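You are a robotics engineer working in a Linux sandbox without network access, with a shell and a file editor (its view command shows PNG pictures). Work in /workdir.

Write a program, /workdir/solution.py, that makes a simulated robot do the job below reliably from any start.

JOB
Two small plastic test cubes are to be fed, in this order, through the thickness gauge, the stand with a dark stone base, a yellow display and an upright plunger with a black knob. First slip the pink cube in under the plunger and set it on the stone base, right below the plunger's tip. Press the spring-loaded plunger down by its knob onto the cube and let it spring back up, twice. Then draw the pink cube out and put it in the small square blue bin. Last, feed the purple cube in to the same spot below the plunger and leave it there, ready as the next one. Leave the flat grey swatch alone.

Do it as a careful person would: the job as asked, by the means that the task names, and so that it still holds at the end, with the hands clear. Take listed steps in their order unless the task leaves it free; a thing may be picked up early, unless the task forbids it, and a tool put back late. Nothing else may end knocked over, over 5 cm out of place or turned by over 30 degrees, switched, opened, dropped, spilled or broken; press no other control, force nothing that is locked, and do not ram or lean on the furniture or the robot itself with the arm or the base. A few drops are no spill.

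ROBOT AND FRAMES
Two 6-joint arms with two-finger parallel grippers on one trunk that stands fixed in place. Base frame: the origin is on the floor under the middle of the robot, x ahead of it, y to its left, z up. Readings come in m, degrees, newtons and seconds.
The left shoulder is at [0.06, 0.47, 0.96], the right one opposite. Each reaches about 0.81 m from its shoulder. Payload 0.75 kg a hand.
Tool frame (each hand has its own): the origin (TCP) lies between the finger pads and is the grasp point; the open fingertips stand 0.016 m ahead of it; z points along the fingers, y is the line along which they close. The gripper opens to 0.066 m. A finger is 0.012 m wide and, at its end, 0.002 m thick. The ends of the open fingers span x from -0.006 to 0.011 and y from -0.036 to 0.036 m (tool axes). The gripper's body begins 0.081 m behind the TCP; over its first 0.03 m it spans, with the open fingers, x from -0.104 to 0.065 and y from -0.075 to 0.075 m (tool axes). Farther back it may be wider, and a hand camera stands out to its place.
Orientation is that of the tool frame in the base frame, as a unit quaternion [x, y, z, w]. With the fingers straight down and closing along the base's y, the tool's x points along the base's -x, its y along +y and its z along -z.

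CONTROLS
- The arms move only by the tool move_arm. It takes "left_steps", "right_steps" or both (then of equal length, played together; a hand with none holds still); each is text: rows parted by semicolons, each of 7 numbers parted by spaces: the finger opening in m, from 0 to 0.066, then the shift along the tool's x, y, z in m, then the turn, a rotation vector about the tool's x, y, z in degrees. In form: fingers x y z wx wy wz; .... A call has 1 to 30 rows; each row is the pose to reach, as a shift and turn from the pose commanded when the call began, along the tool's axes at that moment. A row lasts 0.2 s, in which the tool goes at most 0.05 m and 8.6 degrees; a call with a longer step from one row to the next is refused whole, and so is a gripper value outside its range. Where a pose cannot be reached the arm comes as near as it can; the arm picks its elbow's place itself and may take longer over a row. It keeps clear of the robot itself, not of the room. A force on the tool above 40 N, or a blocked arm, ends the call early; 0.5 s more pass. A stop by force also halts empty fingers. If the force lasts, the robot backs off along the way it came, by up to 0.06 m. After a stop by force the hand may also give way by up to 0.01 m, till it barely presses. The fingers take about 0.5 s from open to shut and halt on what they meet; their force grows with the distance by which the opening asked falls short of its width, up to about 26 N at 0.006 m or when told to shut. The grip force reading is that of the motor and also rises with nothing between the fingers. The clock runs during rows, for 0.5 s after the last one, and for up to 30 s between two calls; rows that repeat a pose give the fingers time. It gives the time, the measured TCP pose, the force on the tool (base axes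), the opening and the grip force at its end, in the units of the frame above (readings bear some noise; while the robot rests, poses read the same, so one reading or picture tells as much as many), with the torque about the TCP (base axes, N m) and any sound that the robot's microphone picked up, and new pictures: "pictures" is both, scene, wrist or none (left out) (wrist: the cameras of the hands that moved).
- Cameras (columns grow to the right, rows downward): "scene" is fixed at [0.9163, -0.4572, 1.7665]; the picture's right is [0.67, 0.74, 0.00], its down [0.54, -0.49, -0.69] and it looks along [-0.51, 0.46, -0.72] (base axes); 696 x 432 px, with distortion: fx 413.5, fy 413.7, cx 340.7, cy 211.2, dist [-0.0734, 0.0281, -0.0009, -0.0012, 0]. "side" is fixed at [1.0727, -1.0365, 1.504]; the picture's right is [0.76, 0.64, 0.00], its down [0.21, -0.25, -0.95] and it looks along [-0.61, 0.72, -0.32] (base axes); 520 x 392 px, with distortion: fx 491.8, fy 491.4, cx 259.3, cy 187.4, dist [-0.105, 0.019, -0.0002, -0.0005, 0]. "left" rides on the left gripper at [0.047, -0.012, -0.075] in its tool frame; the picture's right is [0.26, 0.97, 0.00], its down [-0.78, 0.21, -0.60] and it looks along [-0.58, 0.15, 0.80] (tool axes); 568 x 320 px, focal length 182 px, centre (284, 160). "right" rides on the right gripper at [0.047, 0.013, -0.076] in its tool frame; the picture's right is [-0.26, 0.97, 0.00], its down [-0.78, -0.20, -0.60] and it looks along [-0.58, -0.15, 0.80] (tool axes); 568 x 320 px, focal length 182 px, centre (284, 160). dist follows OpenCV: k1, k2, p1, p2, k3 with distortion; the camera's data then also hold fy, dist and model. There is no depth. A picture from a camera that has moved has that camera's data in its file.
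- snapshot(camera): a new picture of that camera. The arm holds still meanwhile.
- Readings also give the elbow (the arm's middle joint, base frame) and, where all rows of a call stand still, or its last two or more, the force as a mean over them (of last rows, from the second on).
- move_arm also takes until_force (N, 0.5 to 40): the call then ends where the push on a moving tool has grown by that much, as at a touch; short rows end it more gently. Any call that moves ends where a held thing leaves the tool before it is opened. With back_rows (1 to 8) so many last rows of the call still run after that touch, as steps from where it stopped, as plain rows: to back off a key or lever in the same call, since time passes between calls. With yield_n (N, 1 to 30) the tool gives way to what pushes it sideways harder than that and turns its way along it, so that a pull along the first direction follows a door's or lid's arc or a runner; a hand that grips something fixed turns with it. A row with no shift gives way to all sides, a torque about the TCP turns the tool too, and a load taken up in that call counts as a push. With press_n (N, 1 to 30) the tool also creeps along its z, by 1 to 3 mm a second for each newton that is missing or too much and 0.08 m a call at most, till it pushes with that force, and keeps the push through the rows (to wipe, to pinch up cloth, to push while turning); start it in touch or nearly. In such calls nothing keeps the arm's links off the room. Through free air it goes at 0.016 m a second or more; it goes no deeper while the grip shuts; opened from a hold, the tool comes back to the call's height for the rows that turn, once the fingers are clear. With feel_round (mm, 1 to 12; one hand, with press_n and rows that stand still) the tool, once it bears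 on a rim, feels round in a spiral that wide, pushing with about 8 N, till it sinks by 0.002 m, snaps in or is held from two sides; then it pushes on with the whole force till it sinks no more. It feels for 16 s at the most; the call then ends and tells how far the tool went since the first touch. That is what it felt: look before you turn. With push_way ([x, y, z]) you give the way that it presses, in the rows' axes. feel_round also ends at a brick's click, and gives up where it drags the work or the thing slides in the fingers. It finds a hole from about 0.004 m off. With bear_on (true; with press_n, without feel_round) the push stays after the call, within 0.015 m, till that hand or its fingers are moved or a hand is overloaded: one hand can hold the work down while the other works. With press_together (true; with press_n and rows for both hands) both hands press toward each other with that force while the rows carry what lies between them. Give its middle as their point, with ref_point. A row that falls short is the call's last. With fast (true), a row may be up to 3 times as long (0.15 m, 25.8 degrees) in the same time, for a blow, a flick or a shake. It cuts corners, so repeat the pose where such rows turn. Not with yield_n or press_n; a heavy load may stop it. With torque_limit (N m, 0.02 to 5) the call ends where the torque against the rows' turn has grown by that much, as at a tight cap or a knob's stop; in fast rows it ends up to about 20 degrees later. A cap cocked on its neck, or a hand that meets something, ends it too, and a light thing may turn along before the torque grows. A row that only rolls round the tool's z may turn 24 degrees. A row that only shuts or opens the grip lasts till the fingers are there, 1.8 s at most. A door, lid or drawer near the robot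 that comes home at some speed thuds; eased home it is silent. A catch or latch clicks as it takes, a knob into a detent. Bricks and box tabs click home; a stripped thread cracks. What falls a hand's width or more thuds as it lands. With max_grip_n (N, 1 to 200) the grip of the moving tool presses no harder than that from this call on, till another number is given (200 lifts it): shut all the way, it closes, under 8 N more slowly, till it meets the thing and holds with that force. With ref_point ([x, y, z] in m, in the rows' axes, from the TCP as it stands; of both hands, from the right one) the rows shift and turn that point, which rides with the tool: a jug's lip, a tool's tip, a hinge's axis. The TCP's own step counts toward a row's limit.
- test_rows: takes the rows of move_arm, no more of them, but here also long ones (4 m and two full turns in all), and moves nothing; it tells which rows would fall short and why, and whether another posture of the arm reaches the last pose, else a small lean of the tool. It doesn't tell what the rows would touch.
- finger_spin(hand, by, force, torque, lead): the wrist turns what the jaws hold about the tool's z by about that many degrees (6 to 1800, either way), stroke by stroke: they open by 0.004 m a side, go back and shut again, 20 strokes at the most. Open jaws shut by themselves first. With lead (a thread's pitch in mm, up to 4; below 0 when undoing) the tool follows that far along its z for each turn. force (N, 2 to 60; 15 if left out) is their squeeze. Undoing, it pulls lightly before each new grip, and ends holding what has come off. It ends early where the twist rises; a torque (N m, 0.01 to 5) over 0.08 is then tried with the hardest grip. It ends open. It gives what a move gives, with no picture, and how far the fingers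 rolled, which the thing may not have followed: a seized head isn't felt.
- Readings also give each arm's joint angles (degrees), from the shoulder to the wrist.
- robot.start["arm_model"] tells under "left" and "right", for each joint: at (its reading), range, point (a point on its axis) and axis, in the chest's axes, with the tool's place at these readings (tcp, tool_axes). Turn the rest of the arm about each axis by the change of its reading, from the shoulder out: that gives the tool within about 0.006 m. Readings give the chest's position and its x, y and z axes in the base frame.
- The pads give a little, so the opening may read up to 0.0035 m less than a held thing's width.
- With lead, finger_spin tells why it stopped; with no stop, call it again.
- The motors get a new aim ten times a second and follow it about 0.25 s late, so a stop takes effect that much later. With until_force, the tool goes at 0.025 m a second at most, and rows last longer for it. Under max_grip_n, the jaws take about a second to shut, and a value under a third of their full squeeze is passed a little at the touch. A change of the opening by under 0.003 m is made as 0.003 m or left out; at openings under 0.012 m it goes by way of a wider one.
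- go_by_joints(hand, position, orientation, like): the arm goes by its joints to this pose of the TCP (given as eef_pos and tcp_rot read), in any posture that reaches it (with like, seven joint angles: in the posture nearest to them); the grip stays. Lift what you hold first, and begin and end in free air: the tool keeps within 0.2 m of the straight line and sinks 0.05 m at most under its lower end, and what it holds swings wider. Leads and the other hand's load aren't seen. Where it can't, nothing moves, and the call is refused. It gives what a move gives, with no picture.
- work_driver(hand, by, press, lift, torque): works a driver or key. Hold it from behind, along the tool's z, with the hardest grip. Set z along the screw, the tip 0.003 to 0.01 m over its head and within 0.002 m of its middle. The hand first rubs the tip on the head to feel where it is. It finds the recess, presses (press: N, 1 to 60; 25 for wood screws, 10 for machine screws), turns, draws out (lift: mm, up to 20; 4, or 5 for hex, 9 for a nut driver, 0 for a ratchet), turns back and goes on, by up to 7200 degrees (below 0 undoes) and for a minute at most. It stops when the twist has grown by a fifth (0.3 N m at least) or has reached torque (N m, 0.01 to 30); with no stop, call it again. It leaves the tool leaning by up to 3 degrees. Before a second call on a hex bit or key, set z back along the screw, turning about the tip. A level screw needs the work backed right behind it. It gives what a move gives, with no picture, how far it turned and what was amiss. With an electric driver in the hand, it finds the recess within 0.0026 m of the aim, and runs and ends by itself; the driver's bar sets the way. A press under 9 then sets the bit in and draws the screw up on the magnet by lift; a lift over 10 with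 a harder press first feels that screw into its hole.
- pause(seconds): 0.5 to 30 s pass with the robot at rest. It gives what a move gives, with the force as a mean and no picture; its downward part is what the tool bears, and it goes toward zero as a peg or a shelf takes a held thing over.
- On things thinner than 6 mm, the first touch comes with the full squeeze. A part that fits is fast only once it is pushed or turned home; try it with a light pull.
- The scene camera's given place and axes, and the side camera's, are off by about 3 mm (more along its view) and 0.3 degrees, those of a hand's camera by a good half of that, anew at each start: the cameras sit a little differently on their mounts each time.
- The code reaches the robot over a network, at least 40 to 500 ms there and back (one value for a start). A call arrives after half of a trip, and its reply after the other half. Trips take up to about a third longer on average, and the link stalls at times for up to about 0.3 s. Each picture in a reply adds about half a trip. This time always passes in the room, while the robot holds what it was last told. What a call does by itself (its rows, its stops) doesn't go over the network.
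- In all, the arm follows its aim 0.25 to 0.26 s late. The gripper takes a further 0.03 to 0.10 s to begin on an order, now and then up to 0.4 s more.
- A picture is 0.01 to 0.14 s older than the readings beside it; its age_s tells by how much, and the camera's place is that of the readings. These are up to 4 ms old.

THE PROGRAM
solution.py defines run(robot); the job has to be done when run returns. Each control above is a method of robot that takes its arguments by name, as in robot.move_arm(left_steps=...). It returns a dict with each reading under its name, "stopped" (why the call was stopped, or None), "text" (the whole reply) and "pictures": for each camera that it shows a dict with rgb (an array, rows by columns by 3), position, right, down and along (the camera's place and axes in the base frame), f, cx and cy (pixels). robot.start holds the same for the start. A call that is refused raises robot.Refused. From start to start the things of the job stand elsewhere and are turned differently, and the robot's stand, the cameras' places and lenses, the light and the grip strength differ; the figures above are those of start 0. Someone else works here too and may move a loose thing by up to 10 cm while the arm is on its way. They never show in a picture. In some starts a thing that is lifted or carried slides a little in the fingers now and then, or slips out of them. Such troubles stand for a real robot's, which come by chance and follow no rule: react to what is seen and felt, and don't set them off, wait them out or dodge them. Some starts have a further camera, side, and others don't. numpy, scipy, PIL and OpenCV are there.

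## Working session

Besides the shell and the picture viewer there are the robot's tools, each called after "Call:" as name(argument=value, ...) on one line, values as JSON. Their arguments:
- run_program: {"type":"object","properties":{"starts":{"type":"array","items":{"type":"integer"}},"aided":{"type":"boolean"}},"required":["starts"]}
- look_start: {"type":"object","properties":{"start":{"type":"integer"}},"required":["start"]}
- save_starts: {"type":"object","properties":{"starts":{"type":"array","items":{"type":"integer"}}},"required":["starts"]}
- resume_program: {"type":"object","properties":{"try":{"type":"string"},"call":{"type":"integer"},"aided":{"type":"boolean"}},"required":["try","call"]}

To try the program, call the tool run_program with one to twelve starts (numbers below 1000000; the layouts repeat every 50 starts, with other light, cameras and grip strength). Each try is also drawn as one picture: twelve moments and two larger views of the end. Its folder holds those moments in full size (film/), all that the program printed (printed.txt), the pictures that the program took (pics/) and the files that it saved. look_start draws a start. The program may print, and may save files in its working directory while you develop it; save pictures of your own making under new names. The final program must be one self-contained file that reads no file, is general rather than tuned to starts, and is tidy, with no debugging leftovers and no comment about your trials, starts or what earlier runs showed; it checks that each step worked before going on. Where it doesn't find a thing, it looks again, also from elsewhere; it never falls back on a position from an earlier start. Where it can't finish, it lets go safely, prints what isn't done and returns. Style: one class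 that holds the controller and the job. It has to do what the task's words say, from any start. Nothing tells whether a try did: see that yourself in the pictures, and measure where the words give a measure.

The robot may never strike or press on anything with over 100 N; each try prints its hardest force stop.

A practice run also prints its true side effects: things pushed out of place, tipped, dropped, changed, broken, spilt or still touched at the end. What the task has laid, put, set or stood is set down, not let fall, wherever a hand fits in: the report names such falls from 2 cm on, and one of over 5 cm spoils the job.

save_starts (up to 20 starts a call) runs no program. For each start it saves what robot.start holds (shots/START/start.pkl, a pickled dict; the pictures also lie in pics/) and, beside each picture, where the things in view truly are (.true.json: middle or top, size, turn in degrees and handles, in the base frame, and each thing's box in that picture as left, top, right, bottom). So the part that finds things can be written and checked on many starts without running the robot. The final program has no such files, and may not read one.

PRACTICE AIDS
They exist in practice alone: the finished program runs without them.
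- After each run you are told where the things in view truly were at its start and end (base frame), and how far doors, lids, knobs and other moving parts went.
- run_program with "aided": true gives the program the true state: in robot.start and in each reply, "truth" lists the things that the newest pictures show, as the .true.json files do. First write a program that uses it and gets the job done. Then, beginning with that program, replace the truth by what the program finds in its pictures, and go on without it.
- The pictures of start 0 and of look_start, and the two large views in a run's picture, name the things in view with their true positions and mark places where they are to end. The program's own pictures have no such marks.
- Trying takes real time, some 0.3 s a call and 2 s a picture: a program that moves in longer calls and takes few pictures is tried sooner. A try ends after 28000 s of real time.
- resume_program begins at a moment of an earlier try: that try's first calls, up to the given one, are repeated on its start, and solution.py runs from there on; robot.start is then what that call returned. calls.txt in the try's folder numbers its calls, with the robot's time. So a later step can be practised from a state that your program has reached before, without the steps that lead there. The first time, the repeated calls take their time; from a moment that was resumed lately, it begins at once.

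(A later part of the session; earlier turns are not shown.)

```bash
        arm = self.arms[hand]
        pose, elbow, wrist = forward(arm, joints)
        shell = hand_points(opening, held)
        share = np.linspace(0, 1, 11)[:, None]
        links = np.concatenate([wrist[:, None] + share * (elbow - wrist)[:, None],
                                elbow[:, None] + share[1:6] * (arm.shoulder - elbow)[:, None],
                                (wrist + 0.03 * pose[:, :3, 2])[:, None]], axis=1)
        points = np.concatenate([placed(pose, shell), links], axis=1)
        radius = np.r_[np.zeros(len(shell)), np.full(links.shape[1], 0.03)]
        tips = np.r_[shell[:, 2] > -0.025, np.zeros(links.shape[1], bool)]
        return np.min([(box_distance(local(place, points), box) - radius
                        + 0.02 * tips * (support and landing)).min(axis=1)
                       for place, box, support in self.obstacles(ignore)], axis=0)

    def choose(self, hands, ways, costs, opening, held=None, ignore=(), wanted=0.012, least=0.003):
        """The best hand and way. `ways` holds, for each choice, the tool poses that it passes."""
        best = (np.inf, None, None)
        for hand in hands:
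            arm = self.arms[hand]
            joints = inverse(arm, ways)
            usable = np.flatnonzero(((joints > JOINTS_LOW) & (joints < JOINTS_HIGH)).all(axis=(1, 2)))
            joints = joints[usable]
            total = (costs[usable] + 0.8 * arm.parked + 0.3 * (hand != HANDS[0])
                     + np.abs(joints[:, 0] - self.joints(hand)) @ [0.3, 0.3, 0.3, 0.2, 0.2, 0.1]
                     + 0.12 * (24 - joints[..., 4].min(axis=1) / DEG).clip(0)
                     + 0.06 * (62 - joints[..., 2].min(axis=1) / DEG).clip(0))
            order = np.argsort(total)
            for batch in (order[k:k + 40] for k in range(0, len(order), 40)):
                if total[batch[0]] >= best[0]:
                    break
                room = self.clearance(hand, joints[batch].reshape(-1, 6), opening, held, ignore, True)
                room = room.reshape(len(batch), -1).min(axis=1)
                final = np.where(room < least, np.inf, total[batch] + 500 * (wanted - room).clip(0))
                if final.min() < best[0]:
                    best = (final.min(), hand, usable[batch[final.argmin()]])
        if best[1] is None:
            raise RuntimeError("no clear way for the hand")
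        return best[1], best[2]

    def travel(self, hand, goal):
        """Go to a pose by the lowest of several arcs that keeps clear of everything."""
        arm = self.arms[hand]
        if arm.parked:
            self.unpark(hand)
        start, end = self.joints(hand), inverse(arm, goal)
        share = np.linspace(0, 1, 41)[:, None]
        opening = max(arm.opening, self.reading[hand + "_gripper_width"])
        ends = self.clearance(hand, np.array([start, end]), opening, arm.held)
        needed = np.minimum(0.025, np.minimum(0.7 * ends[0] + 0.08 * share, 0.7 * ends[1] + 0.08 * (1 - share)))
        best = (np.inf, None, 0.0)
        for lift, draw, ramp in product((0, 0.025, 0.05, 0.09, 0.14, 0.2), (0, 0.05, 0.1), (0.5, 0.25)):
            cost = lift + 0.8 * draw + 0.03 * (ramp < 0.5)
            if cost >= best[0]:
                continue
            bump = np.sin(np.pi / 2 * np.minimum(np.minimum(share, 1 - share) / ramp, 1))
            progress = share if ramp == 0.5 else np.clip((share - 0.15) / 0.7, 0, 1)
            poses = forward(arm, start + progress * (end - start))[0]
            line = poses[0, :3, 3] + progress * (poses[-1, :3, 3] - poses[0, :3, 3])
            inward = unit((arm.shoulder - line) * [1, 1, 0])
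            path = inverse(arm, frame(poses[:, :3, :3], line + bump * (lift * UP + draw * inward)))
            if (path[:, 4].min() < min(9 * DEG, start[4] - DEG) or path[:, 2].max() > 165 * DEG
                    or np.abs(path[:, 3:]).max() > 173 * DEG or np.abs(np.diff(path, axis=0)).max() > 30 * DEG):
                continue
            room = self.clearance(hand, path, opening, arm.held)
            cost += 25 * max((needed[:, 0] - room).max(), 0)
            if cost < best[0]:
                best = (cost, path, room.min())
        if best[1] is None or best[2] < min(0.002, ends.min() - 0.002):
            raise RuntimeError("no clear path for the arm")
        self.follow(hand, self.paced(arm, best[1]))

    @staticmethod
    def paced(arm, path):
        """A joint path resampled into rows of even, moderate speed."""
        moves = np.linalg.norm(np.diff(forward(arm, path)[0][:, :3, 3], axis=0), axis=1)
        turns = np.abs(np.diff(path, axis=0)) / (np.array([3, 3, 4, 8, 5, 8]) * DEG)
        clock = np.r_[0, np.cumsum(np.maximum(moves / 0.025, turns.max(axis=1)) + 1e-6)]
        ticks = np.linspace(0, clock[-1], int(clock[-1]) + 2)[1:]
        return np.stack([np.interp(ticks, clock, joint) for joint in path.T], axis=1)

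    def unpark(self, hand):
        """Bring an arm into the work space, once the other has left it."""
        for other in HANDS:
            self.park(other)
        arm = self.arms[hand]
        if not arm.used:
            arm.command, arm.aim, arm.used = forward(arm, arm.park)[0], arm.park, True
            self.reading = self.robot.go_by_joints(
                hand=hand, position=arm.command[:3, 3].tolist(),
                orientation=Rotation.from_matrix(arm.command[:3, :3]).as_quat().tolist(),
                like=self.reading[hand + "_joint angles"])
        arm.parked = False

    def park(self, hand):
        arm = self.arms[hand]
        if not arm.parked:
            self.travel(hand, forward(arm, arm.park + arm.errors[:6])[0])
            arm.parked = True

    # ---- seeing

    def camera_pose(self, hand, joints_read, errors):
        arm = self.arms[hand]
        return shifted(forward(arm, joints_read + errors[:6])[0], 0.0) @ shifted(arm.camera, errors[6:])

    def set_gauge(self, pose, doubt):
        """Take up a new place of the gauge, which stands on the bench, nearly upright."""
        self.things["gauge"] = frame(turn(2, heading(pose)), np.r_[pose[:2, 3], BENCH + STONE_HEIGHT])
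        self.cov[:6], self.cov[:, :6] = 0.0, 0.0
        self.cov[:6, :6] = np.diag(np.array([doubt, doubt, 0.0007, 0.6 * DEG, 1.2 * DEG, 3 * doubt]) ** 2)
        if self.surroundings is None:
            self.surroundings = self.things["gauge"]

    def track_gauge(self, hand, view, joints_read):
        """Fit the gauge in a hand's picture; refine its pose and the arm's errors (Kalman filter)."""
        arm, gauge = self.arms[hand], self.things["gauge"]
        slopes = np.zeros((6, len(self.cov)))
        slopes[:, :6] = np.eye(6)
        slopes[:, arm.states] = np.stack([
            step_between(gauge, view.pose @ np.linalg.solve(
                self.camera_pose(hand, joints_read, arm.errors + 1e-6 * way), gauge)) / 1e-6
            for way in np.eye(9)], axis=1)
        expected = slopes @ self.cov @ slopes.T + np.diag([0.0004] * 3 + [0.1 * DEG] * 3) ** 2
        found = fit(view, "gauge", gauge, 2 * expected)
        if not found or found.share < 0.15 or found.score < 0.6:
            return False
        noise = np.linalg.inv(found.information / 2 + np.eye(6)) + np.diag([0.0004] * 3 + [0.1 * DEG] * 3) ** 2
        change = np.linalg.solve(found.information + 1e-3 * np.eye(6),
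                                 (found.information + np.linalg.inv(2 * expected)) @ step_between(gauge, found.pose))
        gain = self.cov @ slopes.T @ np.linalg.inv(slopes @ self.cov @ slopes.T + noise)
        update = gain @ change
        self.cov -= gain @ slopes @ self.cov
        self.cov = (self.cov + self.cov.T) / 2
        self.things["gauge"] = nudged(gauge, update[:6])
        for other in self.arms.values():
            other.errors += update[other.states]
        view.pose = self.camera_pose(hand, joints_read, arm.errors)
        return True

    def look(self, camera):
        """Take a picture, bring all things in it up to date and give the names of those seen."""
        view, seen = make_view(self.robot.snapshot(camera=camera)["pictures"][camera]), set()
        self.view = view
        if camera not in HANDS:
            return self.spot(view, seen, (0.004, 0.3 * DEG), 0.008)
        arm = self.arms[camera]
        joints_read = inverse(arm, view.pose @ np.linalg.inv(arm.camera))
        view.pose = self.camera_pose(camera, joints_read, arm.errors)
        mount = shifted(arm.camera, arm.errors[6:])
        for piece in finger_corners(self.reading[camera + "_gripper_width"]):
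            blind_out(view, placed(view.pose @ np.linalg.inv(mount), piece))
        if arm.held is not None:
            if self.track_held(arm, view, view.pose @ np.linalg.inv(mount)):
                seen.add(arm.cube)
            blind_out(view, placed(view.pose @ np.linalg.inv(mount) @ arm.held, skin(CUBE_BOX, CUBE)))
        drift = np.r_[np.array([0.05, 0.07, 0.07, 0.15, 0.15, 0.2]) * DEG, [0.0002] * 3]
        self.cov[arm.states, arm.states] += np.diag(drift ** 2)
        if "gauge" in self.things and self.track_gauge(camera, view, joints_read):
            seen.add("gauge")
        tilt = np.sqrt(self.cov[arm.states, arm.states][:6, :6].diagonal()[3:].max())
        if "gauge" not in seen:
            found = search(view, "gauge", BENCH, WORK_MIDDLE, 0.5, (0.003 + 0.1 * tilt, tilt))
            if found:
                self.set_gauge(found.pose, 0.006 + 0.3 * tilt)
                if self.track_gauge(camera, view, joints_read):
                    seen.add("gauge")
        return self.spot(view, seen, (0.002, min(tilt, 0.5 * DEG) if "gauge" in seen else tilt), 0.001)

    def spot(self, view, seen, slack, doubt):
        """Look for the things that no hand holds, and note where they are."""
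        if "gauge" not in self.things:
            found = search(view, "gauge", BENCH, WORK_MIDDLE, 0.5, slack)
            if found:
                self.set_gauge(found.pose, 0.007)
        gauge = self.things.get("gauge")
        near = WORK_MIDDLE if gauge is None else gauge[:3, 3]
        carried = [arm.cube for arm in self.arms.values()]
        for name in ("bin", *CUBES):
            if name in carried:
                continue
            finds = [search(view, name, BENCH, near, 0.45, slack)]
            if name in CUBES and gauge is not None:
                on_stone = search(view, name, gauge[2, 3], near, 0.12, slack)
                if on_stone and box_distance(local(gauge, on_stone.pose[:3, 3]), GAUGE_PARTS["stone"]) < 0.7 * CUBE:
                    finds.append(on_stone)
            found = max(filter(None, finds), key=lambda find: find.merit, default=None)
            self.doubts[name] = 1.3 * self.doubts.get(name, 1.0)
            if found:
                seen.add(name)
                new_doubt = doubt + (0.008 * np.linalg.norm(found.pose[:3, 3] - view.pose[:3, 3])) / found.share ** 2
                if (name not in self.things or new_doubt < self.doubts[name]
                        or np.linalg.norm((found.pose - self.things[name])[:3, 3]) > 3 * new_doubt):
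                    self.things[name], self.doubts[name] = found.pose, new_doubt
        return seen

    def track_held(self, arm, view, tool):
        """Measure how the cube sits between the fingers."""
        cov = np.diag(np.array([0.004, 0.0012, 0.004, 2 * DEG, 7 * DEG, 2 * DEG]) ** 2)
        finds = [fit(view, arm.cube, tool @ nudged(arm.held, np.r_[0, 0, 0, 0, tilt * DEG, 0]), cov, False, 500)
                 for tilt in (0, -15, 15, -30, 30)]
        found = max(filter(None, finds), key=lambda find: find.merit, default=None)
        if not found or found.score < 0.6:
            return False
        arm.held = np.linalg.inv(tool) @ found.pose
        return True

    def look_at(self, hands, target, side=0.0, pitch=58 * DEG, distance=0.24):
        """Bring a hand's camera to a clear view of a point, and look."""
        choices = np.array(list(product(np.arange(-120, 121, 10) * DEG, (0, 10 * DEG, 20 * DEG), (0, 0.05, 0.1))))
        rotations = pointing(choices[:, 0], pitch + choices[:, 1])
        for hand in hands:
            arm = self.arms[hand]
            sight = unit(np.array([-0.38, 0.0, 0.92]))
            ways = frame(rotations, target - rotations @ arm.camera[:3, 3]
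                         - (distance + choices[:, 2:]) * (rotations @ sight))
            radial = np.arctan2(*(target - arm.shoulder)[1::-1])
            costs = 3 * np.abs(choices[:, 0] - radial - side) + 2 * choices[:, 1] + 10 * choices[:, 2]
            try:
                _, index = self.choose([hand], ways[:, None], costs, WIDE, arm.held, wanted=0.04, least=0.025)
            except RuntimeError:
                continue
            if arm.held is None and self.clearance(hand, self.joints(hand)[None], WIDE)[0] > 0.01:
                arm.opening = WIDE
            self.travel(hand, ways[index])
            return self.look(hand)
        return set()

    def look_at_gauge(self, hand):
        """Look at the gauge from one side or another till it is seen."""
        for side in (0.0, 25 * DEG, -25 * DEG):
            seen = self.look_at([hand], placed(self.things["gauge"], [[-0.01, 0.0, 0.02]])[0], side)
            if "gauge" in seen:
                return seen
        self.things.pop("gauge")
        self.find("gauge")
        raise RuntimeError("the gauge was not where it had been")

    def find(self, name):
        """Look, from more and more places, for a thing whose place isn't known."""
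        fixed = [camera for camera in self.robot.start["pictures"] if camera not in HANDS]
        for camera in fixed:
            if name not in self.things:
                self.look(camera)
        middle = self.things["gauge"][:3, 3] if "gauge" in self.things else WORK_MIDDLE
        for hand, shift in product(HANDS, ((-0.06, -0.06), (0.05, -0.18), (-0.08, 0.1))):
            if name not in self.things:
                self.look_at([hand], np.r_[middle[:2] + shift, BENCH], pitch=75 * DEG, distance=0.3)
        if name not in self.things:
            for hand in HANDS:
                self.park(hand)
            for camera in fixed:
                self.look(camera)
        if name not in self.things:
            raise RuntimeError(f"the {name}{' cube' * (name in CUBES)} is nowhere to be seen")

    def calibrate(self, hand):
        """Make sure that an arm has measured its errors on the gauge before it goes close."""
        arm = self.arms[hand]
        if self.cov[arm.states, arm.states][5, 5] > (4 * DEG) ** 2:
            self.look_at_gauge(hand)
            for side in (30 * DEG, -30 * DEG):
                self.look_at([hand], placed(self.things["gauge"], [[-0.01, 0.0, 0.04]])[0], side, 50 * DEG, 0.22)

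    # ---- cubes

    def on_gauge(self, name):
        """The cube's place in the gauge's frame if it rests on the stone, else None."""
        place = local(self.things["gauge"], self.things[name][:3, 3])
        return place if place[2] > -0.005 else None

    def grasp_way(self, hands, name):
        """Hand, and its poses before, near and at a cube."""
        cube, raised = self.things[name], self.on_gauge(name) is not None
        pitches = np.array([19, 22, 25, 30, 36, 45] if raised else [35, 39, 44, 50, 58]) * DEG
        face, skew, pitch = np.array(list(product(np.arange(4) * np.pi / 2, np.arange(-12, 13, 4) * DEG, pitches))).T
        grasp = holding_at(pointing(heading(cube) + face + skew, pitch), GRIP_POINT, cube[:3, 3])
        back = -level_ahead(grasp) + (0.2 if raised else 1.0) * UP
        ways = np.stack([shifted(grasp, reach * unit(back)) for reach in (0.075, 0.05, 0.028, 0.0)], axis=1)
        costs = 7 * np.abs(skew) + 6 * np.abs(pitch - pitches[1 if raised else 0])
        hand, index = self.choose(hands, ways, costs, AJAR, ignore=(name,))
        return hand, ways[index, [0, 2, 3]]

    def pick(self, hands, name):
        """Take a cube between the fingertips and lift it clear; gives the hand."""
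        self.find(name)
        hand, _ = self.grasp_way(hands, name)
        arm = self.arms[hand]
        self.calibrate(hand)
        self.set_fingers(hand, AJAR)
        for _ in range(4):
            far, near, grasp = self.grasp_way([hand], name)[1]
            self.travel(hand, far)
            if self.still_there(hand, name, 0.012):
                far, near, grasp = self.following(name, far, near, grasp)
                self.settle(hand, near, 0.003)
                if self.still_there(hand, name, 0.006):
                    break
                self.glide(hand, far)
        else:
            raise RuntimeError(f"the {name} cube doesn't stay in place")
        far, near, grasp = self.following(name, far, near, grasp)
        self.settle(hand, grasp, 0.0015)
        self.set_fingers(hand, SHUT)
        if not 0.7 * CUBE < self.reading[hand + "_gripper_width"] < 1.15 * CUBE:
            self.set_fingers(hand, AJAR)
            self.glide(hand, near, far)
            raise RuntimeError(f"the fingers didn't get a square hold of the {name} cube")
        tool = self.tool(hand)
        upright = turn(2, np.arctan2(tool[1, 2], tool[0, 2]))
        arm.held = np.linalg.inv(tool) @ frame(upright, self.things[name][:3, 3])
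        arm.held[1, 3], arm.cube = 0.0, name
        raised = self.on_gauge(name) is not None
        lifted = shifted(tool, (0.01 if raised else 0.03) * UP)
        self.glide(hand, *([lifted, far] if raised else [lifted]))
        return hand

    def still_there(self, hand, name, tolerance):
        """Look at a thing, and tell whether it is within `tolerance` of where it was thought to be."""
        self.before = self.things[name]
        self.doubts[name] = 1.0
        if name not in self.look(hand):
            self.things.pop(name)
            raise RuntimeError(f"the {name}{' cube' * (name in CUBES)} is no longer in sight")
        turned = (heading(self.things[name]) - heading(self.before) + np.pi / 4) % (np.pi / 2) - np.pi / 4
        return np.linalg.norm((self.things[name] - self.before)[:3, 3]) < tolerance and abs(turned) < 7 * DEG

    def following(self, name, *poses):
        """The poses, shifted by as much as the last look shifted the thing."""
        return [shifted(pose, (self.things[name] - self.before)[:3, 3]) for pose in poses]

    def resting_pose(self, rotation, held, spot):
        """Tool pose in which the held cube touches down so as to come to rest on `spot`."""
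        corners = placed(held, skin(CUBE_BOX, CUBE)) @ np.swapaxes(rotation, -1, -2)
        centre = rotation @ held[:3, 3]
        drop = centre[..., 2] - corners[..., 2].min(axis=-1)
        edge = np.take_along_axis(corners, np.argsort(corners[..., 2])[..., :2, None], axis=-2).mean(axis=-2)
        lean = (centre - edge) * [1, 1, 0]
        rock = unit(lean) * (CUBE / 2 - np.linalg.norm(lean, axis=-1, keepdims=True))
        return frame(rotation, spot - rock + drop[..., None] * UP - centre)

    def touch_down(self, hand, pose):
        """Lower the held cube from just above `pose` until the arm no longer sinks."""
        arm = self.arms[hand]
        self.glide(hand, shifted(pose, 0.001 * UP), pace=0.003)
        lag = arm.lag.copy()
        for _ in range(6):
            height = self.tool(hand)[2, 3]
            self.push(hand, shifted(pose, (height - pose[2, 3] - 0.003) * UP))
            now = self.tool(hand)[2, 3]
            if (height - now < 0.0008 and now < pose[2, 3] + 0.003) or now < pose[2, 3] - 0.006:
                break
        arm.lag = lag

    def push(self, hand, pose):
        """Move the command on by as much as the joints are short of a pose."""
        arm = self.arms[hand]
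        self.send(hand, [arm.aim + inverse(arm, pose) - self.joints(hand)])

    def let_go(self, hand, opening):
        arm = self.arms[hand]
        self.things[arm.cube] = self.tool(hand) @ arm.held
        self.doubts[arm.cube], arm.cube, arm.held = 1.0, None, None
        self.set_fingers(hand, opening)

    def feed(self, name):
        """Pick a cube up, slip it in under the plunger and set it down there."""
        hand = next((hand for hand in HANDS if self.arms[hand].cube == name), None) or self.pick(HANDS, name)
        arm = self.arms[hand]
        if name not in self.look(hand):
            raise RuntimeError(f"the {name} cube isn't seen in the fingers")
        turned, pitch = np.array(list(product(np.arange(-100, 101, 5) * DEG, np.arange(18, 33, 2) * DEG))).T
        rotations = pointing(heading(self.things["gauge"]) + turned, pitch)
        costs = 0.6 * np.abs(turned) + 4 * np.abs(pitch - 24 * DEG)

        def way(rotation):
            rest = self.resting_pose(rotation, arm.held, self.things["gauge"][:3, 3])
            return np.stack([shifted(rest, lift * UP - back * level_ahead(rest))
                             for back, lift in ((0.1, 0.02), (0.07, 0.017), (0.04, 0.013), (0, 0.008), (0, 0))], -3)

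        for _ in range(3):
            rotation = rotations[self.choose([hand], way(rotations), costs, AJAR, arm.held)[1]]
            self.travel(hand, way(rotation)[0])
            if self.gauge_in_place(hand, 0.008):
                self.glide(hand, way(rotation)[2])
                if self.gauge_in_place(hand, 0.004):
                    break
                self.glide(hand, way(rotation)[0])
        else:
            raise RuntimeError("the gauge doesn't stay in place")
        self.settle(hand, way(rotation)[3], 0.002)
        self.look(hand)
        poses = way(rotation)
        self.settle(hand, shifted(poses[4], 0.005 * UP))
        self.touch_down(hand, poses[4])
        self.let_go(hand, AJAR)
        self.glide(hand, poses[3], poses[2])
        self.glide(hand, poses[0])

    def gauge_in_place(self, hand, tolerance):
        before = self.things["gauge"]
        if "gauge" not in self.look(hand):
            self.look_at_gauge(hand)
            return False
        return np.linalg.norm((self.things["gauge"] - before)[:3, 3]) < tolerance

    def off_spot(self, name):
        """How far a cube is seen to rest from the spot below the plunger's tip."""
        hand = next((hand for hand in HANDS if not self.arms[hand].parked), HANDS[0])
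        for side in (0.0, 25 * DEG, -25 * DEG):
            self.doubts[name] = 1.0
            seen = self.look_at([hand], placed(self.things["gauge"], [[0.0, 0.0, 0.02]])[0], side, 50 * DEG, 0.19)
            if name in seen and "gauge" in seen:
                place = self.on_gauge(name)
                return np.inf if place is None else np.hypot(*place[:2])
        self.things.pop(name, None)
        return np.inf

    def place_under_plunger(self, name):
        self.feed(name)
        miss = self.off_spot(name)
        print(f"the {name} cube rests {miss * 1000:.1f} mm from the spot below the tip")
        if miss > ON_SPOT:
            raise RuntimeError(f"the {name} cube isn't right below the tip")

    # ---- plunger

    def press_way(self, hands):
        gauge = self.things["gauge"]
        turned, pitch = np.array(list(product(np.arange(-120, 121, 5) * DEG, np.array([17, 20, 24, 28]) * DEG))).T
        rotations = pointing(heading(gauge) + turned, pitch)
        stroke = PLUNGER_GAP - CUBE
        above, bottom = (holding_at(rotations, PRESS_POINT, placed(gauge, [[0, 0, KNOB_TOP + rise]])[0])
                         for rise in (0.014, -stroke))
        ways = np.stack([shifted(above, 0.01 * UP - 0.06 * level_ahead(above)), above, bottom], axis=1)
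        costs = 0.2 * np.abs(turned) + 3 * np.abs(pitch - 22 * DEG)
        hand, index = self.choose(hands, ways, costs, SHUT, ignore=("knob", "plunger"), wanted=0.02, least=0.008)
        return hand, ways[index]

    def press(self, hand, rotation):
        """Press the plunger down till it stops on the cube, then let it come back up."""
        arm, gauge, stroke = self.arms[hand], self.things["gauge"], PLUNGER_GAP - CUBE

        def at(depth):
            return holding_at(rotation, PRESS_POINT, placed(gauge, [[0, 0, KNOB_TOP - depth]])[0])

        def depth():
            return KNOB_TOP - local(gauge, placed(self.tool(hand), [PRESS_POINT]))[0, 2]

        self.settle(hand, at(-0.014), 0.003)
        self.settle(hand, at(-0.006), 0.0015)
        depths = [depth()]
        while len(depths) < 30 and depths[-1] < stroke + 0.012:
            self.push(hand, at(depths[-1] + 0.006))
            depths.append(depth())
            if len(depths) > 2 and depths[-1] > stroke - 0.006 and depths[-1] - depths[-3] < 0.002:
                break
        print("depths", np.round(np.array(depths) * 1000, 1), self.reading[hand + "_wrist_force"])
        self.glide(hand, at(-0.016), pace=0.006)
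        if not stroke - 0.006 < depths[-1] < stroke + 0.012:
            raise RuntimeError("the plunger didn't come to a stop on the cube")

    def measure(self):
        """Press the plunger onto the pink cube twice."""
        hand, _ = self.press_way(HANDS)
        self.calibrate(hand)
        far = self.press_way([hand])[1][0]
        self.travel(hand, far)
        self.look(hand)
        self.set_fingers(hand, SHUT)
        while self.presses < 2:
            self.press(hand, far[:3, :3])
            self.presses += 1
        self.glide(hand, far)
        print("after pressing", self.off_spot("pink"))

    # ---- bin

    def bin_way(self, hands, held):
        """Hand, its rotation, and the spot (bin frame) over which it lets the cube go."""
        tray = self.things["bin"]
        shifts = (-0.017, 0.0, 0.017)
        azimuth, pitch, x, y, lift = np.array(list(product(
            np.arange(-130, 131, 10) * DEG, np.array([25, 32, 39, 46, 53, 60, 70]) * DEG,
            shifts, shifts, (0.0, 0.008, 0.016, 0.026)))).T
        rotations, spots = pointing(azimuth, pitch), np.c_[x, y, BIN_WALL + lift]
        costs = 200 * lift + 15 * np.hypot(x, y) + 2 * np.abs(pitch - 50 * DEG)
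        hand, index = self.choose(hands, self.bin_poses(rotations, held, spots), costs, LOOSE, held,
                                  ignore=("pink",), wanted=0.009, least=0.004)
        return hand, rotations[index], spots[index]

    def bin_poses(self, rotation, held, spot):
        rest = holding_at(rotation, held[:3, 3], placed(self.things["bin"], np.atleast_2d(spot)).squeeze()
                          + 0.7 * CUBE * UP)
        return np.stack([shifted(rest, lift * UP - back * level_ahead(rest))
                         for back, lift in ((0.07, 0.075), (0.012, 0.05), (0.005, 0.022), (0, 0))], axis=-3)

    def discard(self):
        """Draw the pink cube out and set it down in the bin."""
        self.find("bin")
        hand = next((hand for hand in HANDS if self.arms[hand].cube == "pink"), None)
        if hand is None:
            hand = self.pick([self.bin_way(HANDS, frame(pointing(0, 22 * DEG).T, GRIP_POINT))[0]], "pink")
        arm = self.arms[hand]
        self.look(hand)
        for _ in range(4):
            _, rotation, spot = self.bin_way([hand], arm.held)
            self.travel(hand, self.bin_poses(rotation, arm.held, spot)[0])
            if self.still_there(hand, "bin", 0.008):
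                break
        else:
            raise RuntimeError("the bin doesn't stay in place")
        poses = self.bin_poses(rotation, arm.held, spot)
        self.settle(hand, poses[1], 0.004)
        self.settle(hand, poses[2], 0.002)
        rest = self.resting_pose(rotation, arm.held, placed(self.things["bin"], [spot])[0])
        rest[:2, 3] = poses[3][:2, 3]
        if spot[2] > BIN_WALL:
            self.settle(hand, rest, 0.003)
        else:
            self.touch_down(hand, rest)
        self.let_go(hand, LOOSE)
        self.glide(hand, *poses[2::-1])
        if not self.pink_in_bin():
            raise RuntimeError("the pink cube isn't seen in the bin")

    def pink_in_bin(self):
        """Look into the bin for the pink cube."""
        hands = sorted(HANDS, key=lambda hand: self.arms[hand].parked)
        for side in (0.0, 30 * DEG, -30 * DEG):
            self.look_at(hands, self.things["bin"][:3, 3], side, 70 * DEG, 0.2)
            tray, eye = self.things["bin"], self.view.pose[:3, 3]
            for pixel, _ in blobs(self.view, "pink"):
                way = ray(self.view, pixel)
                place = local(tray, eye + way * (tray[2, 3] + CUBE - eye[2]) / way[2])
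                if np.abs(place[:2]).max() < BIN_HALF:
                    self.things.pop("pink", None)
                    return True
        self.things.pop("pink", None)
        return False

    # ---- the whole job

    def run(self):
        self.presses = 0
        for camera, picture in self.robot.start["pictures"].items():
            if camera not in HANDS:
                self.spot(make_view(picture), set(), (0.004, 0.3 * DEG), 0.008)
        steps = [("set the pink cube under the plunger", lambda: self.place_under_plunger("pink")),
                 ("press the plunger twice", self.measure),
                 ("put the pink cube in the bin", self.discard),
                 ("set the purple cube under the plunger", lambda: self.place_under_plunger("purple"))]
        while steps:
            title, step = steps[0]
            for _ in range(5):
                try:
                    self.find("gauge")
                    step()
                    break
                except RuntimeError as trouble:
                    print(f"{title}: {trouble}")
            else:
                break
            print("done:", steps.pop(0)[0])
        for hand in HANDS:
            self.park(hand)
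        for title, _ in steps:
            print("not done:", title)


def run(robot):
    GaugeJob(robot).run()
E
cat > p_dbg.py <<'E'


# ---- development only
import pickle, traceback
_LOG=[]
def _f(v,k=1000,n=1): return np.round(np.array(v)*k,n).tolist()
class Dbg(GaugeJob):
    def t(s): return f"[{s.reading['time']:.0f}]"
    def look(s,camera):
        seen=super().look(camera)
        o=f"{s.t()} look {camera} {sorted(seen)} "
        for n in sorted(seen):
            if camera in HANDS and s.arms[camera].cube==n:
                h=s.arms[camera].held; o+=f"held {_f(h[:3,3])} p{np.degrees(np.arctan2(h[0,0],h[2,0])):.0f} "
            else: o+=f"{n} {_f(s.things[n][:3,3])}/{heading(s.things[n])/DEG:.0f} "
        if camera in HANDS: o+=f"err {_f(s.arms[camera].errors[:6],1/DEG)} {_f(s.arms[camera].errors[6:])}"
        print(o)
        v=s.view
        _LOG.append(dict(cam=camera,t=s.reading['time'],rgb=v.rgb.astype('u1'),pose=v.pose.copy(),lens=v.lens,dist=v.dist,blind=v.blind,things=dict(s.things),seen=seen,
            held=(s.arms[camera].cube,s.tool(camera)@s.arms[camera].held) if camera in HANDS and s.arms[camera].held is not None else None,tool=s.tool(camera) if camera in HANDS else None))
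        return seen
    def travel(s,hand,goal):
        super().travel(hand,goal)
        print(f"{s.t()} travel {hand} {_f(goal[:3,3],n=0)} az {np.degrees(np.arctan2(goal[1,2],goal[0,2])):.0f} pitch {-np.degrees(np.arcsin(goal[2,2])):.0f} q {_f(s.joints(hand),1/DEG,0)} miss {_f((s.tool(hand)-goal)[:3,3])}")
    def glide(s,hand,*poses,**k):
        super().glide(hand,*poses,**k)
        print(f"   glide {_f(poses[-1][:3,3])} miss {_f((s.tool(hand)-poses[-1])[:3,3])} F {s.reading[hand+'_wrist_force']} w {s.reading[hand+'_gripper_width']}")
    def push(s,hand,pose):
        super().push(hand,pose)
        print(f"   push at {_f(s.tool(hand)[:3,3])} miss {_f((s.tool(hand)-pose)[:3,3])} F {s.reading[hand+'_wrist_force']}")
def run(robot):
    try: Dbg(robot).run()
    except Exception: traceback.print_exc(); print(traceback.format_exc())
    finally: pickle.dump(_LOG,open('log.pkl','wb'))
E
cat > build.sh <<'E'
cd /workdir; cat p_geom.py p_vision.py p_arm.py p_job.py > solution.py
[ "$1" = dbg ] && cat p_dbg.py >> solution.py
python3 -c "import solution"
E
sh build.sh dbg
```

```text
(no output)
```

Call:
run_program(starts=[0])

```text
start 0: the program ran to its end; ended at 212 s after 138 calls; force stops 0; side effects: none; picture: runs/006_start0/film.png
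truly, at the start (base frame, m): calibration cube middle [0.37, -0.021, 0.87], turned -5.0 degrees; thickness gauge anvil top [0.515, -0.007, 0.891], turned -90.0 degrees; thickness gauge plunger middle [0.511, -0.007, 1.077], slid to -0.0 (shut 0.0, open 0.055); printed tray middle [0.595, -0.211, 0.882], turned 13.0 degrees; calibration cube middle [0.379, -0.112, 0.87], turned -157.0 degrees
truly, at the end (base frame, m): calibration cube middle [0.605, -0.208, 0.874], turned -75.0 degrees; thickness gauge anvil top [0.515, -0.007, 0.891], turned -90.0 degrees; thickness gauge plunger middle [0.511, -0.007, 1.077], slid to -0.0 (shut 0.0, open 0.055); printed tray middle [0.595, -0.211, 0.882], turned 13.0 degrees; calibration cube middle [0.514, -0.01, 0.901], turned 175.0 degrees
truly, parts that move: thickness gauge plunger slides from 0 (shut) to 55 (open) mm: -0 at the start, -0 to 35.5 on the way, -0 at the end; filament dryer start button slides from 0 (shut) to 5 (open) mm: -0 at the start, -0 to -0 on the way, -0 at the end; dryer heat dial turns from 0 (shut) to 120 (open) degrees: 0 at the start, 0 to 0 on the way, 0 at the end; thickness gauge zero button slides from 0 (shut) to 5 (open) mm: -0 at the start, -0 to -0 on the way, -0 at the end; filament dryer lid turns from 0 (shut) to 100 (open) degrees: -0 at the start, -0 to -0 on the way, -0 at the end; ultrasonic timer dial turns from 0 (shut) to 60 (open) degrees: 0 at the start, 0 to 0 on the way, 0 at the end
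1.5, -3.6] [1.0, 0.3, 0.7]
   glide [388.4, -136.8, 899.0] miss [-0.4, -0.6, 0.9] F [1.1, -0.5, 5.2] w 0.042
[178] look right ['gauge', 'purple'] gauge [516.4, -11.1, 891.1]/-1 purple [378.4, -114.8, 869.3]/22 err [-0.5, -0.1, -0.3, -0.7, 1.5, -3.5] [1.0, 0.4, 0.7]
   glide [380.1, -118.7, 879.1] miss [-0.3, 0.5, -0.0] F [0.1, -0.5, 4.7] w 0.042
   glide [379.7, -118.1, 909.0] miss [-0.2, 0.1, -0.2] F [-0.6, -0.1, -9.5] w 0.019
[183] look right ['gauge', 'purple'] gauge [516.4, -11.1, 891.1]/-1 held [5.9, -0.0, 9.2] p-38 err [-0.5, -0.1, -0.2, -0.7, 1.5, -3.5] [1.0, 0.4, 0.7]
[186] travel right [506.0, -119.0, 932.0] az 84 pitch 24 q [21.0, 32.0, 92.0, 82.0, 55.0, -116.0] miss [-0.6, -1.4, -0.2]
[186] look right ['gauge', 'purple'] gauge [516.4, -11.1, 891.1]/-1 held [5.7, 0.1, 9.3] p-38 err [-0.5, -0.1, -0.3, -0.6, 1.6, -3.6] [1.0, 0.3, 0.7]
   glide [511.6, -59.8, 925.3] miss [2.7, -0.1, -0.7] F [-7.9, -5.8, 3.7] w 0.019
[189] look right ['gauge', 'purple'] gauge [516.3, -11.2, 891.1]/-1 held [5.7, 0.2, 9.5] p-38 err [-0.5, -0.1, -0.3, -0.6, 1.5, -3.6] [1.0, 0.2, 0.7]
   glide [515.6, -20.2, 920.3] miss [-1.2, 0.3, -1.1] F [-15.6, -11.2, 2.7] w 0.019
[191] look right ['gauge', 'purple'] gauge [516.3, -11.1, 891.1]/-1 held [5.2, -0.0, 10.2] p-38 err [-0.5, -0.0, -0.3, -0.6, 1.6, -3.5] [1.0, 0.3, 0.8]
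   glide [515.4, -21.0, 917.3] miss [1.1, 0.8, 0.9] F [-1.6, -1.5, 4.1] w 0.019
   glide [515.4, -21.0, 917.3] miss [-0.7, 1.2, 1.2] F [3.7, 3.7, 3.4] w 0.019
   glide [515.4, -21.0, 917.3] miss [0.5, -0.4, -0.1] F [-15.6, -10.4, 3.1] w 0.019
   glide [515.4, -21.0, 913.3] miss [-0.6, -0.1, 0.0] F [3.6, 0.2, 4.7] w 0.019
   push at [514.8, -21.5, 912.2] miss [-0.6, -0.5, 1.9] F [-8.2, -6.4, 6.7]
   push at [515.5, -20.5, 912.2] miss [0.1, 0.5, 3.0] F [-14.5, -10.7, 9.3]
   glide [511.4, -60.8, 925.3] miss [-1.4, 1.0, -7.1] F [17.9, 10.8, -7.1] w 0.042
   glide [505.4, -120.5, 932.3] miss [1.4, -0.3, 3.0] F [15.8, 8.1, -6.8] w 0.042
[207] travel right [443.0, -117.0, 995.0] az 50 pitch 50 q [40.0, 9.0, 99.0, 13.0, 32.0, -19.0] miss [-2.0, -0.7, 1.3]
[207] look right ['bin', 'gauge', 'purple'] bin [595.2, -217.1, 861.4]/12 gauge [516.2, -11.3, 891.1]/-1 purple [514.5, -14.8, 902.5]/-4 err [-0.4, -0.2, -0.2, -0.5, 1.5, -3.6] [1.6, 0.1, 0.5]
the purple cube rests 3.7 mm from the spot below the tip
done: set the purple cube under the plunger
[212] travel right [282.0, -393.0, 1160.0] az -147 pitch 88 q [20.0, -21.0, 91.0, -1.0, 110.0, -2.0] miss [-3.1, -2.9, 4.7]
```

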